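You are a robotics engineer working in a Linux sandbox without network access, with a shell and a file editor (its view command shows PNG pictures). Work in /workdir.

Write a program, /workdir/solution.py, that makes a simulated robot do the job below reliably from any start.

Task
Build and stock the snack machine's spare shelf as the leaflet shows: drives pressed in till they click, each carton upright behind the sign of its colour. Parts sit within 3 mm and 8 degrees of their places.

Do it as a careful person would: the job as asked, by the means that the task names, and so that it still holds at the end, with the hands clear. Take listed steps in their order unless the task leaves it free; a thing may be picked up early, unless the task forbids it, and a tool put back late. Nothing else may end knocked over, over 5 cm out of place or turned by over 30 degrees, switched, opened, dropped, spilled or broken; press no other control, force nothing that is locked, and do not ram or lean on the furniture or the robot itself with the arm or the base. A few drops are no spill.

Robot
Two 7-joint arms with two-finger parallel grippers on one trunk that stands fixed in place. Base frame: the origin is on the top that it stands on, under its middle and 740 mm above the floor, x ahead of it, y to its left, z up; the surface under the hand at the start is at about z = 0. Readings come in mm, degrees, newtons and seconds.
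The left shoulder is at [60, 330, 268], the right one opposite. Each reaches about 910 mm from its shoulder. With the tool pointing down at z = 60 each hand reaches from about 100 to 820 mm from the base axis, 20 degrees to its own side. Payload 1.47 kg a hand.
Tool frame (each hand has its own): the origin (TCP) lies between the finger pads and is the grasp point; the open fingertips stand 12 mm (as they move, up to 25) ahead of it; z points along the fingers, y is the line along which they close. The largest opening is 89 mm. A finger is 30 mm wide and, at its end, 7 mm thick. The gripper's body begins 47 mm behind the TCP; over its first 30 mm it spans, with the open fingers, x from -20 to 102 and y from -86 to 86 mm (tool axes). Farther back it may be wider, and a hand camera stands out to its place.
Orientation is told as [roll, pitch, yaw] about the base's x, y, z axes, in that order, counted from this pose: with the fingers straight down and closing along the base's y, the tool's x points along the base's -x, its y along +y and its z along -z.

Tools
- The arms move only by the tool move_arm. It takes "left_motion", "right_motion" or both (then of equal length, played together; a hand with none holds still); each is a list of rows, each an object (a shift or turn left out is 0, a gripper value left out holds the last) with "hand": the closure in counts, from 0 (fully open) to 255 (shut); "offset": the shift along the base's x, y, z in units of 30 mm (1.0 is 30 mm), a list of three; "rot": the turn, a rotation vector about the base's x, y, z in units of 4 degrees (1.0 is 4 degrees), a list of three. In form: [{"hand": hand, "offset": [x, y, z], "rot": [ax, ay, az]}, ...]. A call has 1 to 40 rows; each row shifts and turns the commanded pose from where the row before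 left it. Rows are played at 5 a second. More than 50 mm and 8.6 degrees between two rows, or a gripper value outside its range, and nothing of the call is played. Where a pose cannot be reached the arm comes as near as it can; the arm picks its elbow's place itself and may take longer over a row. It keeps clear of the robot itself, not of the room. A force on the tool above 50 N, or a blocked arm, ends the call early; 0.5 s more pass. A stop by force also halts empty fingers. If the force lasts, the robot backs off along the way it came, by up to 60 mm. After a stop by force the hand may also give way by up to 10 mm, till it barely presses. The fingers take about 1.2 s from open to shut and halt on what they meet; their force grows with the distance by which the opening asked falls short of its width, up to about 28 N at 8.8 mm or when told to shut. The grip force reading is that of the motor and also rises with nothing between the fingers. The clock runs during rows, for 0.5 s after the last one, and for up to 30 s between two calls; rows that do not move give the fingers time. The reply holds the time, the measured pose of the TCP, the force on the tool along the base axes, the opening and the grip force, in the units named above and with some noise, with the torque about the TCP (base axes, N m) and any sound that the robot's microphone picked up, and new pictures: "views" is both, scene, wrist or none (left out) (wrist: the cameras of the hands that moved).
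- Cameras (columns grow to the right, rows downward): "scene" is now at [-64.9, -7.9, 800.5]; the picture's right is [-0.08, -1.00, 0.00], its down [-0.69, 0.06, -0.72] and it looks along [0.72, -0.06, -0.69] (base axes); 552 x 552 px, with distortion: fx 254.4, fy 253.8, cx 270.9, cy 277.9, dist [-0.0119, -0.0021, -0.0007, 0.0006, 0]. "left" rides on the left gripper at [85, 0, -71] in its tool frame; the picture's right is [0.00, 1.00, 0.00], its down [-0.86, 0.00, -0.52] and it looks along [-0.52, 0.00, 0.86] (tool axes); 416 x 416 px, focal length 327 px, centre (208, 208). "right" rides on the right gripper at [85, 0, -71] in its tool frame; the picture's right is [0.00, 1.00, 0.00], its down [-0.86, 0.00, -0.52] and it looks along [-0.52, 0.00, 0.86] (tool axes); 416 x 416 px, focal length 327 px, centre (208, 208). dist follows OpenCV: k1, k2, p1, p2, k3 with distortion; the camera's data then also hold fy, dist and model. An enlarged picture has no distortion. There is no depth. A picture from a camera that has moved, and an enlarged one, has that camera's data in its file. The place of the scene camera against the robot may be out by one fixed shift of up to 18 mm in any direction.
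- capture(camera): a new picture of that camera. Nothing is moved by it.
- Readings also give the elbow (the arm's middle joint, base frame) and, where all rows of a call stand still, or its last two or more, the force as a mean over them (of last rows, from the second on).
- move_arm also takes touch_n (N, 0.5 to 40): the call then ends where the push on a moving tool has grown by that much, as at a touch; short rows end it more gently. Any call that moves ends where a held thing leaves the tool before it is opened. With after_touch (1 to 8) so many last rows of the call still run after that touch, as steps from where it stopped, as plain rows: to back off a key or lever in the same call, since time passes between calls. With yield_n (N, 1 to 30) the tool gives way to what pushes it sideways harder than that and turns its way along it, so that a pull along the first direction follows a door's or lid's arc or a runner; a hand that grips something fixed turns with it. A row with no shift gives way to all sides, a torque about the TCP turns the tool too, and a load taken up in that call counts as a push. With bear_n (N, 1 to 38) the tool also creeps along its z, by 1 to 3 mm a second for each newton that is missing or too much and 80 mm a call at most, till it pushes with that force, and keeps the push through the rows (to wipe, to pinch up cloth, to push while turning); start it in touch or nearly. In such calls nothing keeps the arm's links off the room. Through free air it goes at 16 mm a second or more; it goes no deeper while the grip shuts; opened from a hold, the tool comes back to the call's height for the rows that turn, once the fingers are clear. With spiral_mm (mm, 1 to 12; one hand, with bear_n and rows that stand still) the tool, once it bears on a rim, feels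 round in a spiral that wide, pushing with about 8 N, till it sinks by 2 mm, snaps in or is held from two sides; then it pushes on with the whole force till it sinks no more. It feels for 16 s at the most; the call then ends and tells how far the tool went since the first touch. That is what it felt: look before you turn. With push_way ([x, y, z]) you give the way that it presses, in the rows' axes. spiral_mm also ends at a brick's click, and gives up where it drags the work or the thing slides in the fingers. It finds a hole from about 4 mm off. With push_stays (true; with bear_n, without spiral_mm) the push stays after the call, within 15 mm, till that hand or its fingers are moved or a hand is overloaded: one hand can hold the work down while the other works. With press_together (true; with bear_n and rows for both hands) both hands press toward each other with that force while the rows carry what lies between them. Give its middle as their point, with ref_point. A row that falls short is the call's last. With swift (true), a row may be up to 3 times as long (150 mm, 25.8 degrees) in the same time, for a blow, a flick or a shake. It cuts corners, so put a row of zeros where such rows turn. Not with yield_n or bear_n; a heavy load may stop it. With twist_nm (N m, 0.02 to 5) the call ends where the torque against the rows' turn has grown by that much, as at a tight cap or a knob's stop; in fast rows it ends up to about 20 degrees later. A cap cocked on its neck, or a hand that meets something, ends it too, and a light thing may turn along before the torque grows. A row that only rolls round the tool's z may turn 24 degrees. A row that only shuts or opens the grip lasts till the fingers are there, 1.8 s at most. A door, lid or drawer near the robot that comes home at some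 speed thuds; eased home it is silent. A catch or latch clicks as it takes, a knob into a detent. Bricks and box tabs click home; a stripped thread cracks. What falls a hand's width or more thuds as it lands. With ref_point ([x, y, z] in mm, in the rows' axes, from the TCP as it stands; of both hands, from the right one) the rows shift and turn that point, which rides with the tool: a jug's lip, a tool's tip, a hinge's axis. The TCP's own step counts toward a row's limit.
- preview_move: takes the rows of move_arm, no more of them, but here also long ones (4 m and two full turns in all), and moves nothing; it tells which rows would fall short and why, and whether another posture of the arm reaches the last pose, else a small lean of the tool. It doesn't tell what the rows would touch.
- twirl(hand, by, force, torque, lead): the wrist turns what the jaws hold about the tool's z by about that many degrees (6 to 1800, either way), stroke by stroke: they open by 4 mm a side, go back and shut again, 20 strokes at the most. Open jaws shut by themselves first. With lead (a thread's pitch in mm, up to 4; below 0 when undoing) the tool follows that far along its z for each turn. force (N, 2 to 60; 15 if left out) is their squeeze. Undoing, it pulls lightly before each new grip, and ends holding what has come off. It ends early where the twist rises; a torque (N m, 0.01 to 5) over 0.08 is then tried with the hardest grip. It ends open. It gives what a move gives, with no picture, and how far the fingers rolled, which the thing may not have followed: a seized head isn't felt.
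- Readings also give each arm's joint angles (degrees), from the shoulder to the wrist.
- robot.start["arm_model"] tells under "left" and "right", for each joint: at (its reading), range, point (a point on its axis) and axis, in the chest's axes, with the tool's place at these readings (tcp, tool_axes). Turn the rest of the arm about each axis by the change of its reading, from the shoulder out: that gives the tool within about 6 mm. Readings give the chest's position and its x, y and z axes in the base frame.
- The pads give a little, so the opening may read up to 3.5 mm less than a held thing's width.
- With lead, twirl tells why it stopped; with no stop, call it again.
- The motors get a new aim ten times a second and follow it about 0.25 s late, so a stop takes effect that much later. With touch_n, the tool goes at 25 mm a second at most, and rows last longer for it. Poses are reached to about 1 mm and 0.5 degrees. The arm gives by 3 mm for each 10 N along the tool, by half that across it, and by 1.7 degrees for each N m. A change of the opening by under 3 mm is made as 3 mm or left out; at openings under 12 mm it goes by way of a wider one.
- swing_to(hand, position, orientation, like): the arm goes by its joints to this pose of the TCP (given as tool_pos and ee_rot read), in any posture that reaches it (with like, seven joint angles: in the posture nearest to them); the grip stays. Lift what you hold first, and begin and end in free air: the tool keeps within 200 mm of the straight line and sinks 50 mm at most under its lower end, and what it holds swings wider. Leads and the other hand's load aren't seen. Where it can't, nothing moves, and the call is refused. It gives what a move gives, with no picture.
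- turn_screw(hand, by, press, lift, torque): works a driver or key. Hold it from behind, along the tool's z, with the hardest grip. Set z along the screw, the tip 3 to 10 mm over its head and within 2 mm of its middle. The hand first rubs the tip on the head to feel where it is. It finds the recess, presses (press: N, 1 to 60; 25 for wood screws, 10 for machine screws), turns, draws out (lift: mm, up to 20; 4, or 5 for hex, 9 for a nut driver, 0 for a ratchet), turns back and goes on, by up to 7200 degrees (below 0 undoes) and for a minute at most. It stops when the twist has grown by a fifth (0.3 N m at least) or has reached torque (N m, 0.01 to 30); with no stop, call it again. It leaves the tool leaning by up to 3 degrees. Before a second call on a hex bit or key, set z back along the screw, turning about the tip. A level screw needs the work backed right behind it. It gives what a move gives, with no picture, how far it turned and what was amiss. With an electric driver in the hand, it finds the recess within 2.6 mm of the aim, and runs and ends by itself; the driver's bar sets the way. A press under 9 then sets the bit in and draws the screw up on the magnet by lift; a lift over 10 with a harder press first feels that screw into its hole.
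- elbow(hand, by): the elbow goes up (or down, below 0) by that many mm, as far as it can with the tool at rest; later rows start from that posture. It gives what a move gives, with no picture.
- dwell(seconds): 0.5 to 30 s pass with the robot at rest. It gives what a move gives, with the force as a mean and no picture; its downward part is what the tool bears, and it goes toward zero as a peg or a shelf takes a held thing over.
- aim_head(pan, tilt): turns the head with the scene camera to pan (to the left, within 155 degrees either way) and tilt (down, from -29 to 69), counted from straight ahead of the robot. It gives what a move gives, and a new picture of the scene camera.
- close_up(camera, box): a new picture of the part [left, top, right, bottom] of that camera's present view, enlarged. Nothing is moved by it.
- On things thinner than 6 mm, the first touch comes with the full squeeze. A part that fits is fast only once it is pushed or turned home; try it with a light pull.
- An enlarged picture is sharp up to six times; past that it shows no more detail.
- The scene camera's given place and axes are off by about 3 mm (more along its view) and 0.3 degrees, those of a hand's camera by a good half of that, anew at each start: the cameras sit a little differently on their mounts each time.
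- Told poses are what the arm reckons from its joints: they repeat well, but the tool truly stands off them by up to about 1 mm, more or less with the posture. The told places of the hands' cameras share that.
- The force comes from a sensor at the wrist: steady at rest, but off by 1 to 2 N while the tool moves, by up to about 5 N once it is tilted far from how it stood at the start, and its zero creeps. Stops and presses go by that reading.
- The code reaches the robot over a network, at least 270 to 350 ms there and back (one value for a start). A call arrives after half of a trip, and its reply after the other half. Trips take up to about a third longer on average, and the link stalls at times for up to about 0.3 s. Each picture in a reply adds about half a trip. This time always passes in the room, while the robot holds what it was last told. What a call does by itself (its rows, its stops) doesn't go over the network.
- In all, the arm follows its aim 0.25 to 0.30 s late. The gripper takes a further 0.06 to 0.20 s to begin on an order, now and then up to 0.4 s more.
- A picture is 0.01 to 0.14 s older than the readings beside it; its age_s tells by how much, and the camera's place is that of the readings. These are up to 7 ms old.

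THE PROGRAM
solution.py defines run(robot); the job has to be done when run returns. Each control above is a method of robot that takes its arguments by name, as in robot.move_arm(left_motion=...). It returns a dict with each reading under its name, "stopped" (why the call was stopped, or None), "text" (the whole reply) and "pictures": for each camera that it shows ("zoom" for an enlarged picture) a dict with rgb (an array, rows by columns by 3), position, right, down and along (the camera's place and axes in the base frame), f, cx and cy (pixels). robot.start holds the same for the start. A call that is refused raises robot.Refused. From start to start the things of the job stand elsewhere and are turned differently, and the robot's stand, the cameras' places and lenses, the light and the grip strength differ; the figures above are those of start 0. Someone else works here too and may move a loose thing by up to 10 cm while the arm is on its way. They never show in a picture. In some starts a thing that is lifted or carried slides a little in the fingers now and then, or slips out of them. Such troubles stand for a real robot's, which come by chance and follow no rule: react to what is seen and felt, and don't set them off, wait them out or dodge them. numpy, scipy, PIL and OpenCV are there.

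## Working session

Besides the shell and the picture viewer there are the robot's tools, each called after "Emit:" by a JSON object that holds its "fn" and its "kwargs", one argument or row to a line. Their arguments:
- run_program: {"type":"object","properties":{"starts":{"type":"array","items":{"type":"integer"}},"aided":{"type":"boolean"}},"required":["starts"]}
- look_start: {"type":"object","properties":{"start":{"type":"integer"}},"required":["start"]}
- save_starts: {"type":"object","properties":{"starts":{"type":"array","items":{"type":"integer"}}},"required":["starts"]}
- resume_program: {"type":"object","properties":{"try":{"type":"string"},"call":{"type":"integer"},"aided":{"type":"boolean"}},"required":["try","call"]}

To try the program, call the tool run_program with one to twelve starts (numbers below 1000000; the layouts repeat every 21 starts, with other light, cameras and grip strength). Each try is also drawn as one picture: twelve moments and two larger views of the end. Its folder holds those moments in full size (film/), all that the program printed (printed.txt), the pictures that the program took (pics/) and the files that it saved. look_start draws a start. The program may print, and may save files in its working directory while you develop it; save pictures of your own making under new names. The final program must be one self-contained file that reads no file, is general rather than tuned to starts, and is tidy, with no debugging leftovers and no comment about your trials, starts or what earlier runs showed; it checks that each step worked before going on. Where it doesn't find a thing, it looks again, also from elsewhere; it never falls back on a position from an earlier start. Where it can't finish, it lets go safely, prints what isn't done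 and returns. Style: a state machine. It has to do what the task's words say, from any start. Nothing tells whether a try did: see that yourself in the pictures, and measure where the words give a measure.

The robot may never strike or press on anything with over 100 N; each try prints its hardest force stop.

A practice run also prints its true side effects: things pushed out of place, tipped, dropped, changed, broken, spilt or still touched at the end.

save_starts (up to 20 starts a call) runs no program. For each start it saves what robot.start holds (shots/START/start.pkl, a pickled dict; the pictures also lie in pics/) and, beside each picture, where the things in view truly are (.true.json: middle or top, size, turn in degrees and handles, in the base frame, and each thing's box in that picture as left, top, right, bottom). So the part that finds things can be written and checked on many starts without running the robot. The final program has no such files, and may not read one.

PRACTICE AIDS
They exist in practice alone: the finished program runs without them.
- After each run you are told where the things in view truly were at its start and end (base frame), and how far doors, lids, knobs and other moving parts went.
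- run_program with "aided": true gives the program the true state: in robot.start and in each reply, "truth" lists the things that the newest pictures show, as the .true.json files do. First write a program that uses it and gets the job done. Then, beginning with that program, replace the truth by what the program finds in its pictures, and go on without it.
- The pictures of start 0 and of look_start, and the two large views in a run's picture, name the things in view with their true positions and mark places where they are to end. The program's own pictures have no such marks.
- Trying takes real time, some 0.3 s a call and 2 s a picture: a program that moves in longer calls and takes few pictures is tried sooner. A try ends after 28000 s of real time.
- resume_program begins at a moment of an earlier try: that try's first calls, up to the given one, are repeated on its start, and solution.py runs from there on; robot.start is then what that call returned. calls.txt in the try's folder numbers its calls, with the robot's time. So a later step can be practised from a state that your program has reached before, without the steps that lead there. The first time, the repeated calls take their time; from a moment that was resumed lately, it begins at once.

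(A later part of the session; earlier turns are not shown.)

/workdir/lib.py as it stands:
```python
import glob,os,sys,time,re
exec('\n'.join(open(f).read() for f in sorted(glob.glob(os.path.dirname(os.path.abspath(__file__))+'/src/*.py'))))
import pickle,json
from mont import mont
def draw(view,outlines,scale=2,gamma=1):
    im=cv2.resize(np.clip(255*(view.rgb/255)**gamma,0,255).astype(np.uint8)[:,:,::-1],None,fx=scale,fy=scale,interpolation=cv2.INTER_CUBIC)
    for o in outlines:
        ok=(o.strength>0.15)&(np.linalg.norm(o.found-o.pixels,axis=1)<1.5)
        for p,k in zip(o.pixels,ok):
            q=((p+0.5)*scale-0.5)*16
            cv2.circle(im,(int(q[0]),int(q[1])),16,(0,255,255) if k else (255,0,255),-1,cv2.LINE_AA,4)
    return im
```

View /workdir/runs/033_start475/film.png

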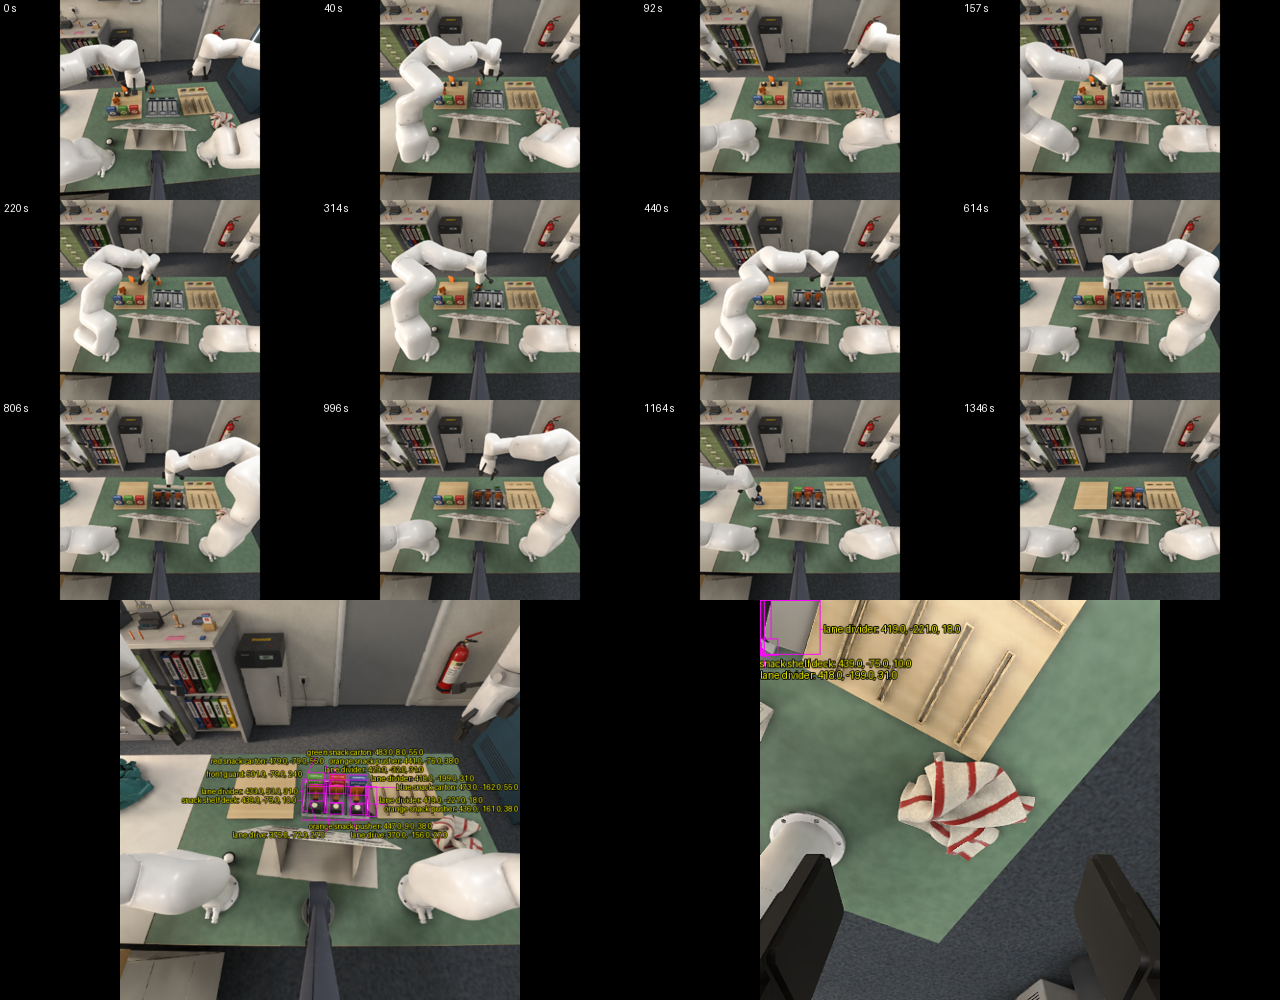

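```bash
cd /workdir; wc -l src/*.py solution.py; cat mk.sh; cat replay.py; cat mkresume.py; cat dev.py
```

```text
   225 src/a_geom.py
   228 src/b_view.py
   198 src/c_things.py
   461 src/d_find.py
   306 src/e_arm.py
   396 src/f_plan.py
   449 src/g_cell.py
   490 src/h_job.py
  2753 solution.py
  5506 total
#!/bin/bash
cat src/*.py $1 > solution.py
from lib import *
np.set_printoptions(suppress=True,precision=1,linewidth=200)
_K=(1,1,1,57,57,57)
class _R: pass
def recs(run): return pickle.load(open(f'/workdir/runs/{run}/rec.pkl','rb'))
def replay(run,i,R=None):
    r=(R or recs(run))[i]
    files=sorted(glob.glob(f'/workdir/runs/{run}/pics/*.png'),key=lambda f:int(os.path.basename(f).split('_')[0]))[2:]
    rb=_R(); rb.start=pickle.load(open('/workdir/shots/1/start.pkl','rb')); c=Cell(rb)
    for b,(pose,place,*more) in zip([c.deck,c.leaflet,c.tray,c.rack]+c.parts,r['state']):
        b.pose=pose
        if isinstance(b,Part): b.place=place; b.last_seen=(more or [None])[0]
    vs=[]
    for serial,told,mount,gain,f,mid,extra in r['views']:
        cam=Camera(); cam.mount=mount; cam.gain=gain if run>'014' else np.ones(3,np.float32)*.85
        vs.append(View(dict(rgb=cv2.imread(files[serial])[:,:,::-1],f=f,cx=mid[0]+.5,cy=mid[1]+.5),cam,told,[Body(HAND if w=='hand' else limb_shape(-w) if w<0 else finger_shape(w),p) for w,p in extra],c.trays))
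    return c,(None if r['part'] is None else c.parts[r['part']]),vs,r
def show(c,bodies,vs,size=560,span=2.5):
    return [cv2.resize(draw(v,[Outline(v,b,c.scenery(),3).search(span) for b in bodies],2,.8),(size,size),interpolation=cv2.INTER_AREA) for v in vs]
from replay import *
import base64,zlib
run,i,limit=sys.argv[1],int(sys.argv[2]),float(sys.argv[3]); R=recs(run); r=R[i]; n=int(run.split('start')[1])
s=pickle.load(open(f'shots/{n%21}/start.pkl','rb')); s={k:v for k,v in s.items() if k not in ('truth','text')}
s['pictures']={k:{a:(np.zeros_like(b) if a=='rgb' else b) for a,b in p.items()} for k,p in s['pictures'].items()}
ref=[x for x in R if x['name']=='refresh']; head=next(x['views'][1] for x in R if x['name']=='confirm' and x['views'][-1][4]>400)
blob=base64.b85encode(zlib.compress(pickle.dumps((s,r['state'],[v[2:4] for v in (ref[1]['views'][0],ref[0]['views'][0],head)]),2))).decode()
open('solution.py','w').write(''.join(open(f).read() for f in sorted(glob.glob('src/*.py')))+open('dev.py').read()+f'''
import base64, zlib
def run(robot):
    global _LIMIT
    s, st, cams = pickle.loads(zlib.decompress(base64.b85decode({blob!r}))); now = robot.start
    class Proxy:
        start = s
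        def __getattr__(self, k): return getattr(robot, k)
    j = Job(Proxy()); c = j.cell; _J.append(j); _P.clear(); j.lanes = ['blue', 'red', 'green']
    c.call('dwell', seconds=0.5)
    for a in c.arms: a.aim = a.pose
    for cam, (m, g) in zip((c.left.camera, c.right.camera, c.head), cams): cam.mount, cam.gain = m, g
    for b, (pose, place, seen) in zip([c.deck, c.leaflet, c.tray, c.rack] + c.parts, st):
        b.pose = pose
        if isinstance(b, Part): b.place, b.last_seen, b.latched = place, seen, place is not None
    c.emptied = [c.rack.pose @ slot for k in RACKS for slot in RACKS[k] if not any(p.pose is not None and np.linalg.norm(p.pose[:3, 3] - (c.rack.pose @ slot)[:3, 3]) < 9 for p in c.parts)]
    for a in c.arms: a.chain.keep_off()
    if 'experiment' in globals(): return experiment(j, c)
    _LIMIT = c.readings['time'] + {limit}
    def begin():
        c.trays_seen = c.spot_trays(c.overview()); return State.CHOOSE
    j.survey = begin; j.run()
'''+(open(sys.argv[4]).read() if len(sys.argv)>4 else ''))
print(run,'call',r['call'])


# ---- development logging
import pickle, time, traceback
np.set_printoptions(suppress=True, precision=1, linewidth=200)
_J = []; _n = [0, 0]; _LOG = []; _REC = []; _TR = {}
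def _say(*a): _LOG.append('[%.0f #%d] ' % (_J[0].cell.readings['time'], _n[0]) + ' '.join(map(str, a)))
def _r(v): return np.round(np.asarray(v, float), 2).tolist()
_K = (1, 1, 1, 57, 57, 57)
def tilt_of(tool): return angle_between(tool[:3, 2], -Z)
_call = Cell.call
def _c(self, name, **k):
    try: r = _call(self, name, **k)
    except Exception as e: _say('  ! REFUSED', name, repr(e)[:150]); raise
    _n[0] += 1; _n[1] += len(r.get('pictures') or {})
    hp = [l for l in r['text'].split('\n') if l.startswith('hardest press')]
    if hp and hp != _TR.get('hp'): _TR['hp'] = hp; _say('  ! PRESSED', name, hp[0][-8:], self.left.read('joint angles'), self.right.read('joint angles'))
    if self.leaflet.pose is not None and _J and _J[0].lanes:
        for a in self.arms:
            q = a.read('joint angles'); m = (q[0] - a.chain.least, min(a.room(q), gap_to_sheet(self.leaflet, a.chain.flank(q)))); o = _TR.get(a.side, (99, 999)); _TR[a.side] = np.minimum(m, o)
            if m[0] < min(-2, o[0]) or m[1] < min(55, o[1]): _say('  NEAR', a.side, np.array(m), q)
    if name == 'swing_to': _TR['swings'] = _TR.get('swings', 0) + 1
    if r.get('truth'): _TR['now'] = _TR.get('now', [])[-60:] + [(_n[0], t) for t in r['truth']]
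    if r.get('stopped') and 'as was asked' not in str(r['stopped']) or r.get('heard'): _say('  !', name, str(r.get('stopped'))[:120], '|', r.get('heard'))
    return r
Cell.call = _c
def _true(p):
    c = [t for n, t in _TR.get('now', []) if n >= _n[0] - 2 and p.kind.name in t['name'] and (p.colour in t['name'] or len(p.kind.shapes) == 1)]
    if not c: return ''
    t = min(c, key=lambda t: np.linalg.norm(t['centre'] - p.centre)); e = p.centre - t['centre']
    return f" | err {e @ p.pose[:3, :3]} tilt {t.get('tilt')} yaw {t.get('yaw')}" if np.linalg.norm(e) < 40 else ' | none near'
_vi = View.__init__
def _v(self, *a, **k): _vi(self, *a, **k); self.serial = _n[1]
View.__init__ = _v
_follow = Arm.follow
_DROP = {}; _P = dict(drive=.15, pusher=.3, divider=.15, guard=.3, sign=.2, carton=.3); _RNG = []; _LIMIT = 2600
_mw = Job.make_way
def _mwl(self, part, solve):
    t = time.process_time(); r = _mw(self, part, solve); _say('  MAKEWAY', part.name, solve.__name__, r, r and self.part.name, 'cpu %.0f' % (time.process_time() - t)); return r
Job.make_way = _mwl
_pinch = Job.pinch
def _p(self, arm, hold):
    if not _RNG: _RNG.append(np.random.default_rng(int(abs(self.cell.robot.start['left_tool_pos'][0] * 1000 + self.cell.robot.start['right_tool_pos'][1] * 10)) + 7))
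    if self.part not in _DROP: _DROP[self.part] = int(_RNG[0].integers(4, 17) if _RNG[0].random() < .8 else _RNG[0].integers(17, 52)) if _RNG[0].random() < _P.get(self.part.kind.name, 0) else None
    ok = _pinch(self, arm, hold)
    if not ok: _say('  pinch failed', arm.width, hold.width)
    return ok
Job.pinch = _p
def _f(self, poses, opening=None, **k):
    if self.held and _DROP.get(self.held) is not None and 'views' not in k:
        i = _DROP[self.held]; _DROP[self.held] -= len(poses)
        if i < len(poses):
            _DROP[self.held] = None; i = min(i, 36); rows = self.rows(poses[:i + 2]); rows[i]['hand'] = counts_for(self.width + 12)
            r = self.cell.call('move_arm', **{self.side + '_motion': rows + [{}] * 2}, **k); self.aim = self.pose
            if self.width > 1: self.move(self.cell.aloft(self, self.aim), opening=self.width + 12); self.set_opening(0)
            _say('  INJECTED drop', self.held.name, 'row', i, 'of', len(poses), self.held.centre); return dict(r, stopped='injected')
    r = _follow(self, poses, opening, **k)
    e = difference(self.pose, poses[-1], frame(poses[-1][:3, 3])) * _K
    if r['stopped'] and 'as was asked' in r['stopped']: _say('  touch', self.side, 'at', self.pose[:3, 3], 'short', e[:3], 'F', self.read('force'), 'T', _r(self.read('wrist_torque')))
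    elif np.abs(e).max() > 2.5 and 'bear_n' not in k: _say('  SHORT', self.side, e, self.read('joint angles'), self.read('force'), [l for l in r['text'].split('\n') if not l.startswith(('left', 'right', 'chest', 'head', 'time'))])
    return r
Arm.follow = _f
_LEAN = 0.25; _withdraw = Job.withdraw
def _wd(self):
    p, a = self.part, self.arm
    if p.place is not None and p.kind.thin and not self.tries[p, 'straighten'] and _RNG[0].random() < _LEAN and not self.tries[p, 'leaned']:
        self.tries[p, 'leaned'] = 1; at = a.aim; s = _RNG[0].choice([-1, 1]); gap = (a.width - self.carry.hold.width) / 2
        up = p.shape.high[2] - 7 - (self.carry.hold.tool[2, 3] - tip_length(a.width))
        at = shifted(at, Z * max(up, 0)); a.move(at, 8); a.move(at @ frame(s * (gap + 3.2) * Y), 1.5, touch_n=3); a.move(at, 2); _say('  LEANED', p.name, s)
    _withdraw(self)
Job.withdraw = _wd
def _state(c): return [(b.pose, getattr(b, 'place', None), getattr(b, 'last_seen', None)) for b in [c.deck, c.leaflet, c.tray, c.rack] + c.parts]
def _vm(v): return (v.serial, v.told, v.camera.mount, v.camera.gain, v.f, v.middle, [('hand' if b.shape is HAND else -b.shape.high[2] + 58 if len(b.shape.corners) == 1 else next(w for w in range(90) if finger_shape(w) is b.shape), b.pose) for b in v.extra])
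def _wrap(cls, name, show):
    f = getattr(cls, name)
    def g(self, *a, **k):
        vs = next((x for x in a if isinstance(x, list) and x and isinstance(x[0], View)), [])
        p = a[0].held if a and isinstance(a[0], Arm) else a[0] if a and isinstance(a[0], Part) else None
        _REC.append(dict(name=name, call=_n[0], views=[_vm(v) for v in vs], state=_state(self), part=self.parts.index(p) if p in self.parts else None,
                         tool=a[0].pose if a and isinstance(a[0], Arm) else None, more=[x for x in a if isinstance(x, np.ndarray)], truth=[t for n, t in _TR.get('now', []) if n >= _n[0] - 2]))
        i = len(_REC) - 1; pre = show(self, a, None, None); r = f(self, *a, **k); _say('  ', name, 'r%d' % i, show(self, a, r, pre)); return r
    setattr(cls, name, g)
_fit = fit; _last = []
def fit(*a, **k):
    r = _fit(*a, **k); _last[:] = [round(r, 2), a[0].pose]; return r
_fwd = Cell.fit_with_deck
def _w(self, part, *a):
    r = _fwd(self, part, *a); _last[:] = [round(r, 2), part.pose, _true(part)]; return r
Cell.fit_with_deck = _w
_cal = calibrate
def calibrate(*a, **k):
    r = _cal(*a, **k); _say('   calibrate %.2f' % r, difference(a[0].mount, np.eye(4), np.eye(4)) * _K, a[3].pose[:2, 3]); return r
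_wrap(Cell, 'sight_load', lambda s, a, r, pre: 0 if pre is None else
      f"{r:.2f} n{len(a[1])} grip {difference(a[0].grip, inverse(_J[0].carry.hold.tool), np.eye(4)) * _K} deck {s.deck.pose[:2, 3]} {yaw_of(s.deck.pose):.2f}{_last[2]}")
_wrap(Cell, 'follow_deck', lambda s, a, r, pre: 0 if pre is None else f"{r} {_last[0]} {s.deck.pose[:2, 3]} {yaw_of(s.deck.pose):.2f}")
_wrap(Cell, 'confirm', lambda s, a, r, pre: a[0].pose if pre is None else
      f"{a[0].name} {r} {_last[0]} {a[0].centre} moved {difference(_last[1], pre, frame(a[0].centre)) * _K}{_true(a[0])}")
_wrap(Cell, 'sits_right', lambda s, a, r, pre: 0 if pre is None else
      f"{a[0].name} {r} {_last[0]} off {difference(_last[1], a[0].pose, a[0].pose @ frame(a[0].shape.centre)) * _K}{_true(a[0])} lean {a[0].lean:.1f}")
_ml = Cell.measure_lean
def _mlw(self, *a):
    keep = list(_last); r = _ml(self, *a); _last[:] = keep; return r
Cell.measure_lean = _mlw
_wrap(Cell, 'refresh', lambda s, a, r, pre: [p.pose is None for p in s.parts] if pre is None else
      'found ' + '; '.join(f"{p.name} {p.centre} {'' if p.pose[2, 2] > .99 else p.pose[2, :3].round(2).tolist()}" for p, m in zip(s.parts, pre) if m and p.pose is not None)
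      + ' | missing ' + ','.join(p.name for p in s.parts if p.pose is None))
_ft = Cell.follow_trays
def _ftr(self):
    b = [t.pose for t in self.trays]; s = self.trays_seen; _ft(self)
    _say('   trays', *[difference(n, o, frame(t.centre))[[0, 1, 5]] * (1, 1, 57) for t, o, n in zip(self.trays, s, self.trays_seen)], 'MOVED' if any(t.pose is not p for t, p in zip(self.trays, b)) else '')
Cell.follow_trays = _ftr
_print = print
def print(*a): _say('=', *a, *([traceback.format_exc()] if 'broke off' in a[0] else []))
def _save():
    open('log.txt', 'w').write('\n'.join(_LOG) + '\n'); pickle.dump(_REC, open('rec.pkl', 'wb'))
def _run(self):
    _J.append(self); state = State.SURVEY; seen = collections.Counter()
    try:
      while state is not State.DONE:
        t = time.process_time(); nxt = self.step(state); c = self.carry; extra = ''; seen[state.name] += 1
        if nxt is State.APPROACH:
            extra = f"{self.part.name} {self.part.centre} {c.arm.side} to {'place' if c.final else 'relay' if c.relay else 'stage'} {c.target[:3, 3]} cost {c.cost:.1f} w{c.hold.width} open {c.take_opening}/{c.leave_opening} tilt {tilt_of(self.part.pose @ c.hold.tool):.0f}/{tilt_of(c.target @ c.hold.tool):.0f} tcp {c.hold.tool[:3, 3]}"
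        if nxt is State.NUDGE: extra = f'{self.part.name} {self.part.centre} {self.push.arm.side} by {self.push.shift}'
        if state in (State.INSERT, State.PRESS) and c.arm.held:
            extra = f"off seat {c.arm.pose[:3, 3] - (self.goal() @ inverse(c.arm.grip))[:3, 3]} F {c.arm.read('force')}"
        if state in (State.GRASP, State.CARRY_OVER, State.HAND_OVER): extra = f"width {c.arm.width} F {c.arm.read('force')} grip {c.arm.read('grasp_force')}"
        _say(state.name, '>', nxt.name, extra, 'cpu %.0f' % (time.process_time() - t))
        state = nxt
        if self.cell.readings['time'] > _LIMIT: _say('= DEV TIME LIMIT'); break
    except Exception: _say('= CRASH', traceback.format_exc()); _print(traceback.format_exc()[-600:])
    _save(); _print([l for l in _LOG if '] = ' in l][-1], {k: v for k, v in seen.items() if k in ('SEARCH', 'GRASP', 'PUT_BACK', 'LOST', 'NUDGE', 'LET_GO', 'STRAIGHTEN')}, _TR.get('left'), _TR.get('right'), _TR.get('swings'), _TR.get('hp', ''))
Job.run = _run
```

```bash
cd /workdir; cat src/h_job.py
```

```text
# ---------------------------------------------------------------- the job

State = enum.Enum("State", "SURVEY READ_LEAFLET COUNT_PARTS CHOOSE SEARCH NUDGE APPROACH GRASP HAND_OVER CARRY_OVER "
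                           "ALIGN INSERT PRESS RELEASE PRESS_HOME STRAIGHTEN CHECK PUT_BACK LOST REVIEW LET_GO FINISH DONE")


class Job:
    """The state machine: each state is a method that does one step, checks it and names the next state."""

    TRIES = 12  # takings of one part before it is given up
    DITHER = ((0, 0), (0, 0), (1.5, 0), (-1.5, 0), (0, 1.5), (0, -1.5))  # aims of one part's tries to go in

    def __init__(self, robot):
        self.cell = Cell(robot)
        self.lanes = None
        self.part, self.carry, self.push, self.place = None, None, None, None
        self.origin, self.first_grip, self.gripped, self.witness, self.hemmed_in = None, None, None, None, None
        self.tries, self.misses = collections.Counter(), 0
        self.shunned, self.given_up, self.doubted = collections.defaultdict(set), set(), set()
        self.shaken = False  # whether the shelf may have been disturbed since it was last looked over
        self.reviewed = False  # whether the last step was a look over the whole shelf
        self.second_round = False  # whether the parts that were given up are having their last chance

    def run(self):
        state = State.SURVEY
        while state is not State.DONE:
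            state = self.step(state)

    def step(self, state):
        try:
            return getattr(self, state.name.lower())()
        except Exception as trouble:
            print(f"{state.name} broke off: {trouble!r}")
            if state is State.FINISH:
                return State.DONE
            return State.FINISH if state is State.LET_GO else State.LET_GO

    @property
    def arm(self):
        return self.carry.arm

    def again(self, what, limit):
        """Count one more try of something; false once it has had its share."""
        self.tries[what] += 1
        return self.tries[what] <= limit

    def goal(self):
        return self.cell.deck.pose @ self.place if self.carry.final else self.carry.target

    def still_held(self):
        return self.arm.width > max(1.2, self.gripped - 3)

    # ---- getting to know the table

    def survey(self):
        cell = self.cell
        views = cell.overview()
        cell.spot_deck(views)
        cell.spot_leaflet()
        seen = cell.deck.pose
        if cell.calibrate_hand(cell.right) and cell.calibrate_hand(cell.left) and cell.calibrate_head(views, seen):
            cell.tray.pose, cell.rack.pose = cell.trays_seen = cell.spot_trays(views)
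            return State.READ_LEAFLET
        return State.SURVEY if self.again("survey", 3) else State.FINISH

    def read_leaflet(self):
        cell, tries = self.cell, self.tries["leaflet"]
        panel = apply(cell.leaflet.pose @ BOARD, (np.mean(PLAN_PANEL[0]) - 70, np.mean(PLAN_PANEL[1]) + 50, 0))
        view = cell.look_at(cell.left, panel, 380 - 40 * tries, 180 - 20 * tries, -15)
        if view and fit(cell.leaflet, [view], [TABLE], LYING_FLAT, spans=(8, 5, 3)) > 0.2:
            self.lanes = read_lanes(view, cell.leaflet)
        if self.lanes:
            print("lanes from left to right:", ", ".join(self.lanes))
            for arm in cell.arms:
                arm.chain.keep_off()
            return State.COUNT_PARTS
        cell.overview()
        cell.spot_leaflet()
        return State.READ_LEAFLET if self.again("leaflet", 3) else State.FINISH

    def count_parts(self):
        for tray in (self.cell.rack, self.cell.tray):
            self.cell.inspect(tray)
        self.cell.map_clutter()
        return State.CHOOSE

    def search(self):
        if not self.cell.search(self.part):
            self.cell.emptied.clear()
            if not self.again((self.part, "search"), 1):
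                self.given_up.add(self.part)
        self.cell.map_clutter()
        return State.REVIEW if self.shaken else State.CHOOSE

    # ---- choosing what to do next

    def places_for(self, part, *without):
        """The places that the part may go to and on which nothing else lies, in the base frame."""
        cell, places = self.cell, PLACES[part.kind.name]
        if part.colour in self.lanes:
            places = [places[self.lanes.index(part.colour)]]
        taken = [other.place[:3, 3] for other in cell.parts if other.place is not None]
        loose = Relief([other for other in cell.bodies(part, *without) if other in cell.parts and other.place is None])
        return [cell.deck.pose @ place @ flip for place in places for flip in part.kind.flips
                if all(np.linalg.norm(place[:3, 3] - spot) > 5 for spot in taken)
                and not loose.under(apply(cell.deck.pose @ place, part.shape.skin), 3).any()]

    def planner(self, part, *without):
        """A part for which no way was found twice over is planned for as if only the job's things lay about."""
        cell = self.cell
        clutter = cell.clutter * (Relief([part]).heights == 0) if self.tries[part, "plan"] < 2 else 0.0
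        spots = sorted(itertools.product(range(350, 651, 30), range(-520, 581, 30)),
                       key=lambda spot: math.dist(spot, part.centre[:2]) + math.dist(spot, cell.deck.centre[:2]))
        relief = Relief(cell.bodies(part, *without), clutter)
        return Planner(part, cell.arms, relief, self.places_for(part, *without), spots, self.shunned[part])

    def todo(self):
        """The part for which way was made, or else the parts of the first step that isn't done."""
        todo = [part for part in self.cell.parts if part.place is None and part not in self.given_up]
        if self.hemmed_in in todo:
            return [self.hemmed_in]
        step = min((BUILD_ORDER.index(part.kind.name) for part in todo), default=0)
        return [part for part in todo if part.kind.name == BUILD_ORDER[step]]

    def note_if_in_place(self, part):
        """A part may have fallen into its place, or not have left it."""
        for place in self.places_for(part):
            off = difference(part.pose, place, place @ frame(part.shape.centre))
            if np.linalg.norm(off[:2]) < 2 and abs(off[2]) < 3 and np.linalg.norm(off[3:]) < math.radians(5):
                part.pose, part.place = place, inverse(self.cell.deck.pose) @ place
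        return part.place is not None

    def best_carry(self, planners):
        for carries, limit in ((1, Planner.GOOD_ENOUGH), (3, math.inf)):
            plans = [(planner.part, planner.plan(carries=carries)) for planner in planners]
            plans = [(part, carry) for part, carry in plans if carry and carry.cost < limit]
            if plans:
                self.part, self.carry = min(plans, key=lambda plan: plan[1].cost)
                self.place = inverse(self.cell.deck.pose) @ (self.carry.relay or self.carry).target
                return True
        return False

    def make_way(self, part, solve):
        """Plan to set aside a neighbour of the part or of its place, without which this method of the planner finds a way."""
        others = [other for other in self.cell.parts if other.pose is not None and not other.latched and other is not part]
        ends = np.vstack([apply(pose, part.shape.skin[::5]) for pose in [part.pose] + self.places_for(part, *others)])
        near = sorted(others, key=lambda other: cdist(apply(other.pose, other.shape.skin[::5]), ends).min())[:8]
        for group in [[other] for other in near] + [near] if self.again((part, "make way"), 4) else ():
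            for other in group if solve(self.planner(part, *group)) else ():
                self.part, self.carry = other, self.planner(other).aside(self.cell.free_slots(other))
                if self.carry:
                    self.hemmed_in, other.place = part, None
                    return True
        return False

    def choose(self):
        cell, reviewed, self.reviewed = self.cell, self.reviewed, False
        for part in cell.parts:
            if part.place is None and part.pose is not None and (not part.kind.thin or part in self.given_up):
                self.note_if_in_place(part)
            if part.kind.name == "drive" and part.place is not None and not part.latched and self.again((part, "press"), 2):
                self.part = part
                return State.PRESS_HOME
            if part.place is not None and part.lean and self.again((part, "straighten"), 4):
                self.part, self.place, self.carry = part, part.place, self.planner(part).righting()
                if self.carry:
                    return State.STRAIGHTEN
                if self.make_way(part, Planner.righting):
                    return State.APPROACH
        todo = self.todo()
        if not todo:
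            return State.FINISH if reviewed else State.REVIEW
        self.part = next((part for part in todo if part.pose is None), None)
        if self.part:
            return State.SEARCH
        fallen = [part for part in todo if part.last_seen is not None]
        for group in (fallen, [part for part in todo if part not in fallen]):
            planners = [self.planner(part) for part in group]
            if self.best_carry(planners):
                return State.APPROACH
            if any(self.note_if_in_place(part) for part in group):
                return State.CHOOSE
            for planner in planners:
                self.part, self.push = planner.part, planner.nudge(planner.part.pose)
                if self.push and self.again((self.part, "nudge"), 5):
                    return State.NUDGE
        stuck = (fallen + todo)[0]
        self.shunned[stuck].clear()
        if self.tries[stuck, "plan"] and self.make_way(stuck, Planner.plan):
            return State.APPROACH
        if self.again((stuck, "plan"), 2):
            stuck.lose()
        else:
            self.given_up.add(stuck)
        return State.CHOOSE

    def nudge(self):
        """Push a lying plate into the open with the shut fingertips."""
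        cell, part, (arm, start, shift) = self.cell, self.part, self.push
        if cell.travel(arm, start, 0, stay_up=True):
            near = shifted(start, 8 * Z)
            arm.follow(straight(arm.aim, near, 5) + straight(near, shifted(start, -1.2 * Z), 1.5), touch_n=2.5)
            if arm.is_at(start):
                arm.move(shifted(arm.aim, shift), 5, touch_n=7)
                part.pose = shifted(part.pose, arm.pose[:3, 3] - start[:3, 3])
            arm.move(cell.aloft(arm, arm.aim), 30)
        part.lose()
        self.shunned[part].clear()
        return State.CHOOSE

    # ---- taking a part

    def approach(self):
        """Hover over the part and see that it still lies as planned."""
        cell, arm, part = self.cell, self.arm, self.part
        if not self.again((part, "approach"), 3 * self.TRIES) or self.tries[part] >= self.TRIES:
            self.given_up.add(part)
            return State.CHOOSE
        planned = part.pose
        tool = planned @ self.carry.hold.tool
        if not cell.travel(arm, shifted(tool, 10 * way_out(tool)), self.carry.take_opening, stay_up=True):
            self.shunned[part].add(self.carry.hold)
            return State.CHOOSE
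        seen_once = self.tries[part, "approach"] == 1 and not part.kind.thin
        if not cell.confirm(part, cell.views_of(part, arm), 0.8 if seen_once else 0.5):
            part.lose()
            return State.CHOOSE
        moved = np.linalg.norm(part.vertices - apply(planned, part.shape.vertices), axis=1).max()
        return State.CHOOSE if moved > 5 else State.GRASP

    def withdraw(self):
        """Lift the open fingers off a part."""
        arm = self.arm
        clear = shifted(arm.aim, 35 * way_out(arm.aim))
        arm.follow(straight(arm.aim, clear, 12) + straight(clear, self.cell.aloft(arm, clear), 30))

    def pinch(self, arm, hold):
        """Shut the fingers on the part; if they have it, it is this arm's load from now on."""
        for opening in (hold.width - 9, 0) if hold.skims else (0,):
            arm.set_opening(opening)
            if not max(1.2, hold.width - 3.5) < arm.width < hold.width + (6 if hold.skims else 3):
                return False
        off = difference(inverse(arm.pose) @ self.part.pose, inverse(hold.tool), np.eye(4))
        arm.held, arm.grip = self.part, nudged(np.eye(4), off * (1, 0, 1, 0, 1, 0)) @ inverse(hold.tool)
        self.first_grip, self.gripped, self.misses, self.part.latched = arm.grip, arm.width, 0, False
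        return True

    def grasp(self):
        cell, arm, part, hold = self.cell, self.arm, self.part, self.carry.hold
        self.tries[part] += 1
        tool, slot, on_deck = part.pose @ hold.tool, cell.slot_of(part), cell.is_over_deck(part)
        self.shaken |= on_deck
        near = shifted(tool, 35 * way_out(tool))
        arm.move(shifted(near, Z * max(0, arm.aim[2, 3] - near[2, 3])))
        way = straight(arm.aim, near, 5) + straight(near, tool, 5)
        touched = arm.follow(way + (straight(tool, tool @ frame(9 * Z), 1.5) if hold.skims else []), touch_n=4)["stopped"]
        if hold.skims:
            there = apply(inverse(tool), arm.pose[:3, 3])[2] > -1.5
        else:
            there = not touched and arm.is_at(tool, 3)
        if there:
            cell.emptied += [] if slot is None else [slot]
            if self.pinch(arm, hold):
                self.origin = None if on_deck and not self.carry.relay else arm.pose
                arm.move(shifted(arm.aim, 15 * Z), 5)
                return State.LOST if not self.still_held() else State.HAND_OVER if self.carry.relay else State.CARRY_OVER
            arm.set_opening(self.carry.take_opening)
        if not there or hold.skims:
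            self.shunned[part].add(hold)
        self.withdraw()
        part.lose()
        return State.CHOOSE

    def hand_over(self):
        """Hold the part out, and let the other hand take it by its faces."""
        cell, giver, relay = self.cell, self.arm, self.carry.relay
        taker, back = relay.arm, frame(-STAND_OFF * Z)
        met = (cell.travel(giver, self.carry.target @ inverse(giver.grip)) and self.still_held()
               and cell.travel(taker, self.part.pose @ relay.hold.tool @ back, relay.take_opening))
        if not met or not self.still_held():
            return State.LOST
        tool = self.part.pose @ relay.hold.tool
        taker.move(tool, 5, touch_n=3)
        if taker.is_at(tool, 4) and self.pinch(taker, relay.hold):
            giver.held = None
            giver.set_opening(self.carry.leave_opening)
            giver.move(giver.aim @ back, 15)
            self.carry, self.origin = relay, None
            return State.CARRY_OVER
        self.shunned[self.part].add(relay.hold)
        taker.set_opening(relay.take_opening)
        taker.move(tool @ back, 15)
        return State.PUT_BACK if self.still_held() else State.LOST

    def carry_over(self):
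        """Bring the part over its goal."""
        cell, arm = self.cell, self.arm
        if not (self.still_held() and cell.travel(arm, self.goal() @ inverse(arm.grip), stay_up=True)):
            return State.LOST
        self.witness = cell.post_witness(arm, self.goal()) if self.part.kind.thin and self.still_held() else None
        return State.ALIGN if self.still_held() else State.LOST

    # ---- putting it down

    def align(self):
        """Measure the part against its goal, first from high up and then from just over the rim."""
        cell, arm, part = self.cell, self.arm, self.part
        rise = part.kind.rim + 8 if self.carry.final else 25
        for _ in range(4):
            views = cell.views_of(part, arm, self.witness)
            if not self.still_held():
                return State.LOST
            if self.carry.final and not cell.follow_deck(views[:1]):
                return State.CARRY_OVER if self.again((part, "deck"), 4) and cell.find_deck() else State.PUT_BACK
            cell.sight_load(arm, views, self.first_grip)
            hover = shifted(self.goal() @ inverse(arm.grip), Z * rise)
            if arm.is_at(hover, 4):
                return State.INSERT
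            arm.move(shifted(hover, Z * max(0, arm.aim[2, 3] - hover[2, 3])))
            if arm.move(hover, 5, touch_n=4)["stopped"] and self.still_held():
                arm.move(shifted(arm.aim, 15 * Z))
        return State.PUT_BACK

    def insert(self):
        arm, part, final = self.arm, self.part, self.carry.final
        aside = self.cell.deck.pose[:3, :2] @ self.DITHER[self.misses]
        seat = shifted(self.goal() @ inverse(arm.grip), aside)
        arm.aim, self.cell.sounds = arm.pose, ""
        arm.move(shifted(seat, Z * (arm.aim[2, 3] - seat[2, 3])))
        arm.move(shifted(seat, -Z * 14), 2.5, touch_n=8 if final else 3)
        if not self.still_held():
            return State.LOST
        if arm.pose[2, 3] - seat[2, 3] < (10 if not final else 2 if part.kind.thin else 4):
            return State.PRESS if final and part.kind.name == "drive" else State.RELEASE
        arm.move(shifted(seat, Z * (max(arm.pose[2, 3] - seat[2, 3], part.kind.rim) + 8)), 5)
        self.misses += 1
        return State.ALIGN if self.misses < len(self.DITHER) else State.PUT_BACK

    def push_down(self, arm, force):
        """Push on the drive with this force, and listen for its click."""
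        arm.move(shifted(arm.aim, -1.5 * force * Z), 1.6, touch_n=force)
        self.part.latched = self.cell.sounds.rfind("snap") > self.cell.sounds.rfind("pop")

    def press(self):
        """Push the drive home while it is still in the fingers."""
        self.push_down(self.arm, 24)
        return State.RELEASE

    def release(self):
        arm, part = self.arm, self.part
        arm.set_opening(self.carry.leave_opening)
        arm.held, part.pose = None, self.goal()
        part.place = self.place if self.carry.final else None
        self.withdraw()
        return State.CHECK

    def press_home(self):
        """Press on a drive's top with shut fingers, harder each time, till it clicks."""
        cell, part = self.cell, self.part
        point = apply(part.pose, Z * (part.shape.high[2] + tip_length(0)))
        relief = Relief(cell.bodies(part))
        tools = [(arm, frame(point, part.pose[:3, :3] @ tool_axes(yaw))) for arm in cell.arms for yaw in range(0, 360, 45)]
        arm, top = min(tools, key=lambda option: option[0].strain(option[1]) - option[0].sign * point[1] / 500
                       + relief.tightness(apply(option[1], gripper_points(0, 0))))
        if cell.travel(arm, top, 0, stay_up=True):
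            cell.sounds = ""
            arm.move(shifted(top, 15 * Z), 20)
            arm.move(shifted(top, -5 * Z), 2.5, touch_n=4)
            for force in (26, 32, 38):
                if not part.latched:
                    self.push_down(arm, force)
            arm.move(cell.aloft(arm, top), 20)
        return State.CHOOSE

    def straighten(self):
        """Pinch a plate that leans in its slot, so that it stands up."""
        cell, arm, part, hold = self.cell, self.arm, self.part, self.carry.hold
        if not cell.travel(arm, part.pose @ hold.tool, self.carry.take_opening, stay_up=True):
            return State.CHOOSE
        if not cell.follow_deck([arm.look()]):
            return State.REVIEW
        astride = part.astride @ hold.tool
        arm.move(shifted(astride, Z * (arm.aim[2, 3] - astride[2, 3])))
        near = shifted(astride, 25 * Z)
        if arm.follow(straight(arm.aim, near, 5) + straight(near, astride, 2.5), touch_n=3)["stopped"]:
            self.withdraw()
            return State.REVIEW
        arm.move(part.pose @ hold.tool)
        arm.set_opening(0)
        self.witness = None
        return State.RELEASE

    def check(self):
        cell, part = self.cell, self.part
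        views = cell.views_of(part, self.arm, self.witness)
        if not self.carry.final:
            if not cell.confirm(part, views):
                part.lose()
        else:
            cell.follow_deck(views[:1])
            right = cell.sits_right(part, views)
            if not right and not (self.witness and self.again((part, "witnessed wrong"), 1)):
                right = cell.sits_right(part, cell.look_closer(part))
            if right:
                print(part.name, "is in its place")
            else:
                part.lose()
        return State.REVIEW if self.shaken and part.pose is not None else State.CHOOSE

    def put_back(self):
        """Set down a part that won't go in, or that hangs loosely in the fingers: where it came from, or on a free spot."""
        cell, arm = self.cell, self.arm
        self.shunned[self.part].add(self.carry.hold)
        self.shaken |= cell.is_over_deck(self.part)
        tool = cell.free_spot(arm, self.goal()) if self.origin is None else self.origin
        cell.travel(arm, shifted(tool, 40 * Z))
        arm.move(shifted(tool, -3 * Z), 3, touch_n=3)
        arm.set_opening(self.carry.take_opening)
        return self.let_be()

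    def lost(self):
        if self.arm.width > 1.2:
            return State.PUT_BACK
        print(self.part.name, "slipped out of the fingers")
        self.shaken |= self.cell.is_over_deck(self.part)
        return self.let_be()

    def let_be(self):
        """Leave a part that has to be looked for anew; it may be back in the slot that it came from."""
        self.cell.emptied = [slot for slot in self.cell.emptied if math.dist(slot[:2, 3], self.part.centre[:2]) > 25]
        self.arm.held = None
        self.withdraw()
        self.part.lose()
        return State.CHOOSE

    # ---- the end

    def review(self):
        """Look the whole shelf over; what isn't in its place any more is done again."""
        cell, self.shaken = self.cell, False
        views = cell.look_round(cell.deck.centre + 30 * Z, 330, 45)
        if not (views and cell.follow_deck(views)) and cell.find_deck():
            views = cell.look_round(cell.deck.centre + 30 * Z, 330, 45)
        self.doubted = {part for part in cell.parts if part.place is not None and not part.latched and not cell.is_covered(part)
                        and (not cell.sits_right(part, views) or part.lean) and not cell.sits_right(part, cell.look_closer(part))}
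        for part in self.doubted:
            if self.again((part, "review"), 4):
                part.lose()
        if self.given_up and not self.todo() and not self.second_round:
            self.second_round, self.tries, self.given_up = True, collections.Counter(), set()
            self.shunned.clear()
        self.reviewed = True
        return State.CHOOSE

    def let_go(self):
        """After a step that broke off: set down what is held, clear the hands and go on if that makes sense."""
        cell = self.cell
        for arm in cell.arms:
            arm.aim = arm.pose
            if arm.held:
                tool = cell.free_spot(arm, arm.held.pose)
                cell.travel(arm, shifted(tool, 25 * Z))
                arm.move(shifted(tool, -15 * Z), 3, touch_n=3)
                arm.set_opening(arm.width + 14)
                arm.held.lose()
                arm.held = None
            arm.move(cell.aloft(arm, arm.aim), 20)
        if self.part:
            self.tries[self.part] += 2
        return State.CHOOSE if self.lanes and self.again("trouble", 8) else State.FINISH

    def finish(self):
        faults = []
        for part in self.cell.parts:
            if part.place is None or part in self.doubted:
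                faults.append(f"{part.name} is not in its place")
            elif part.kind.name == "drive" and not part.latched:
                faults.append("a drive did not click")
            elif abs(part.lean) > part.shape.high[2] * math.sin(math.radians(8)):
                faults.append(f"{part.name} leans in its slot")
        print("not done: " + "; ".join(faults) if faults else "the shelf is built and stocked")
        for arm in self.cell.arms:
            self.cell.park(arm)
        return State.DONE


def run(robot):
    Job(robot).run()
```

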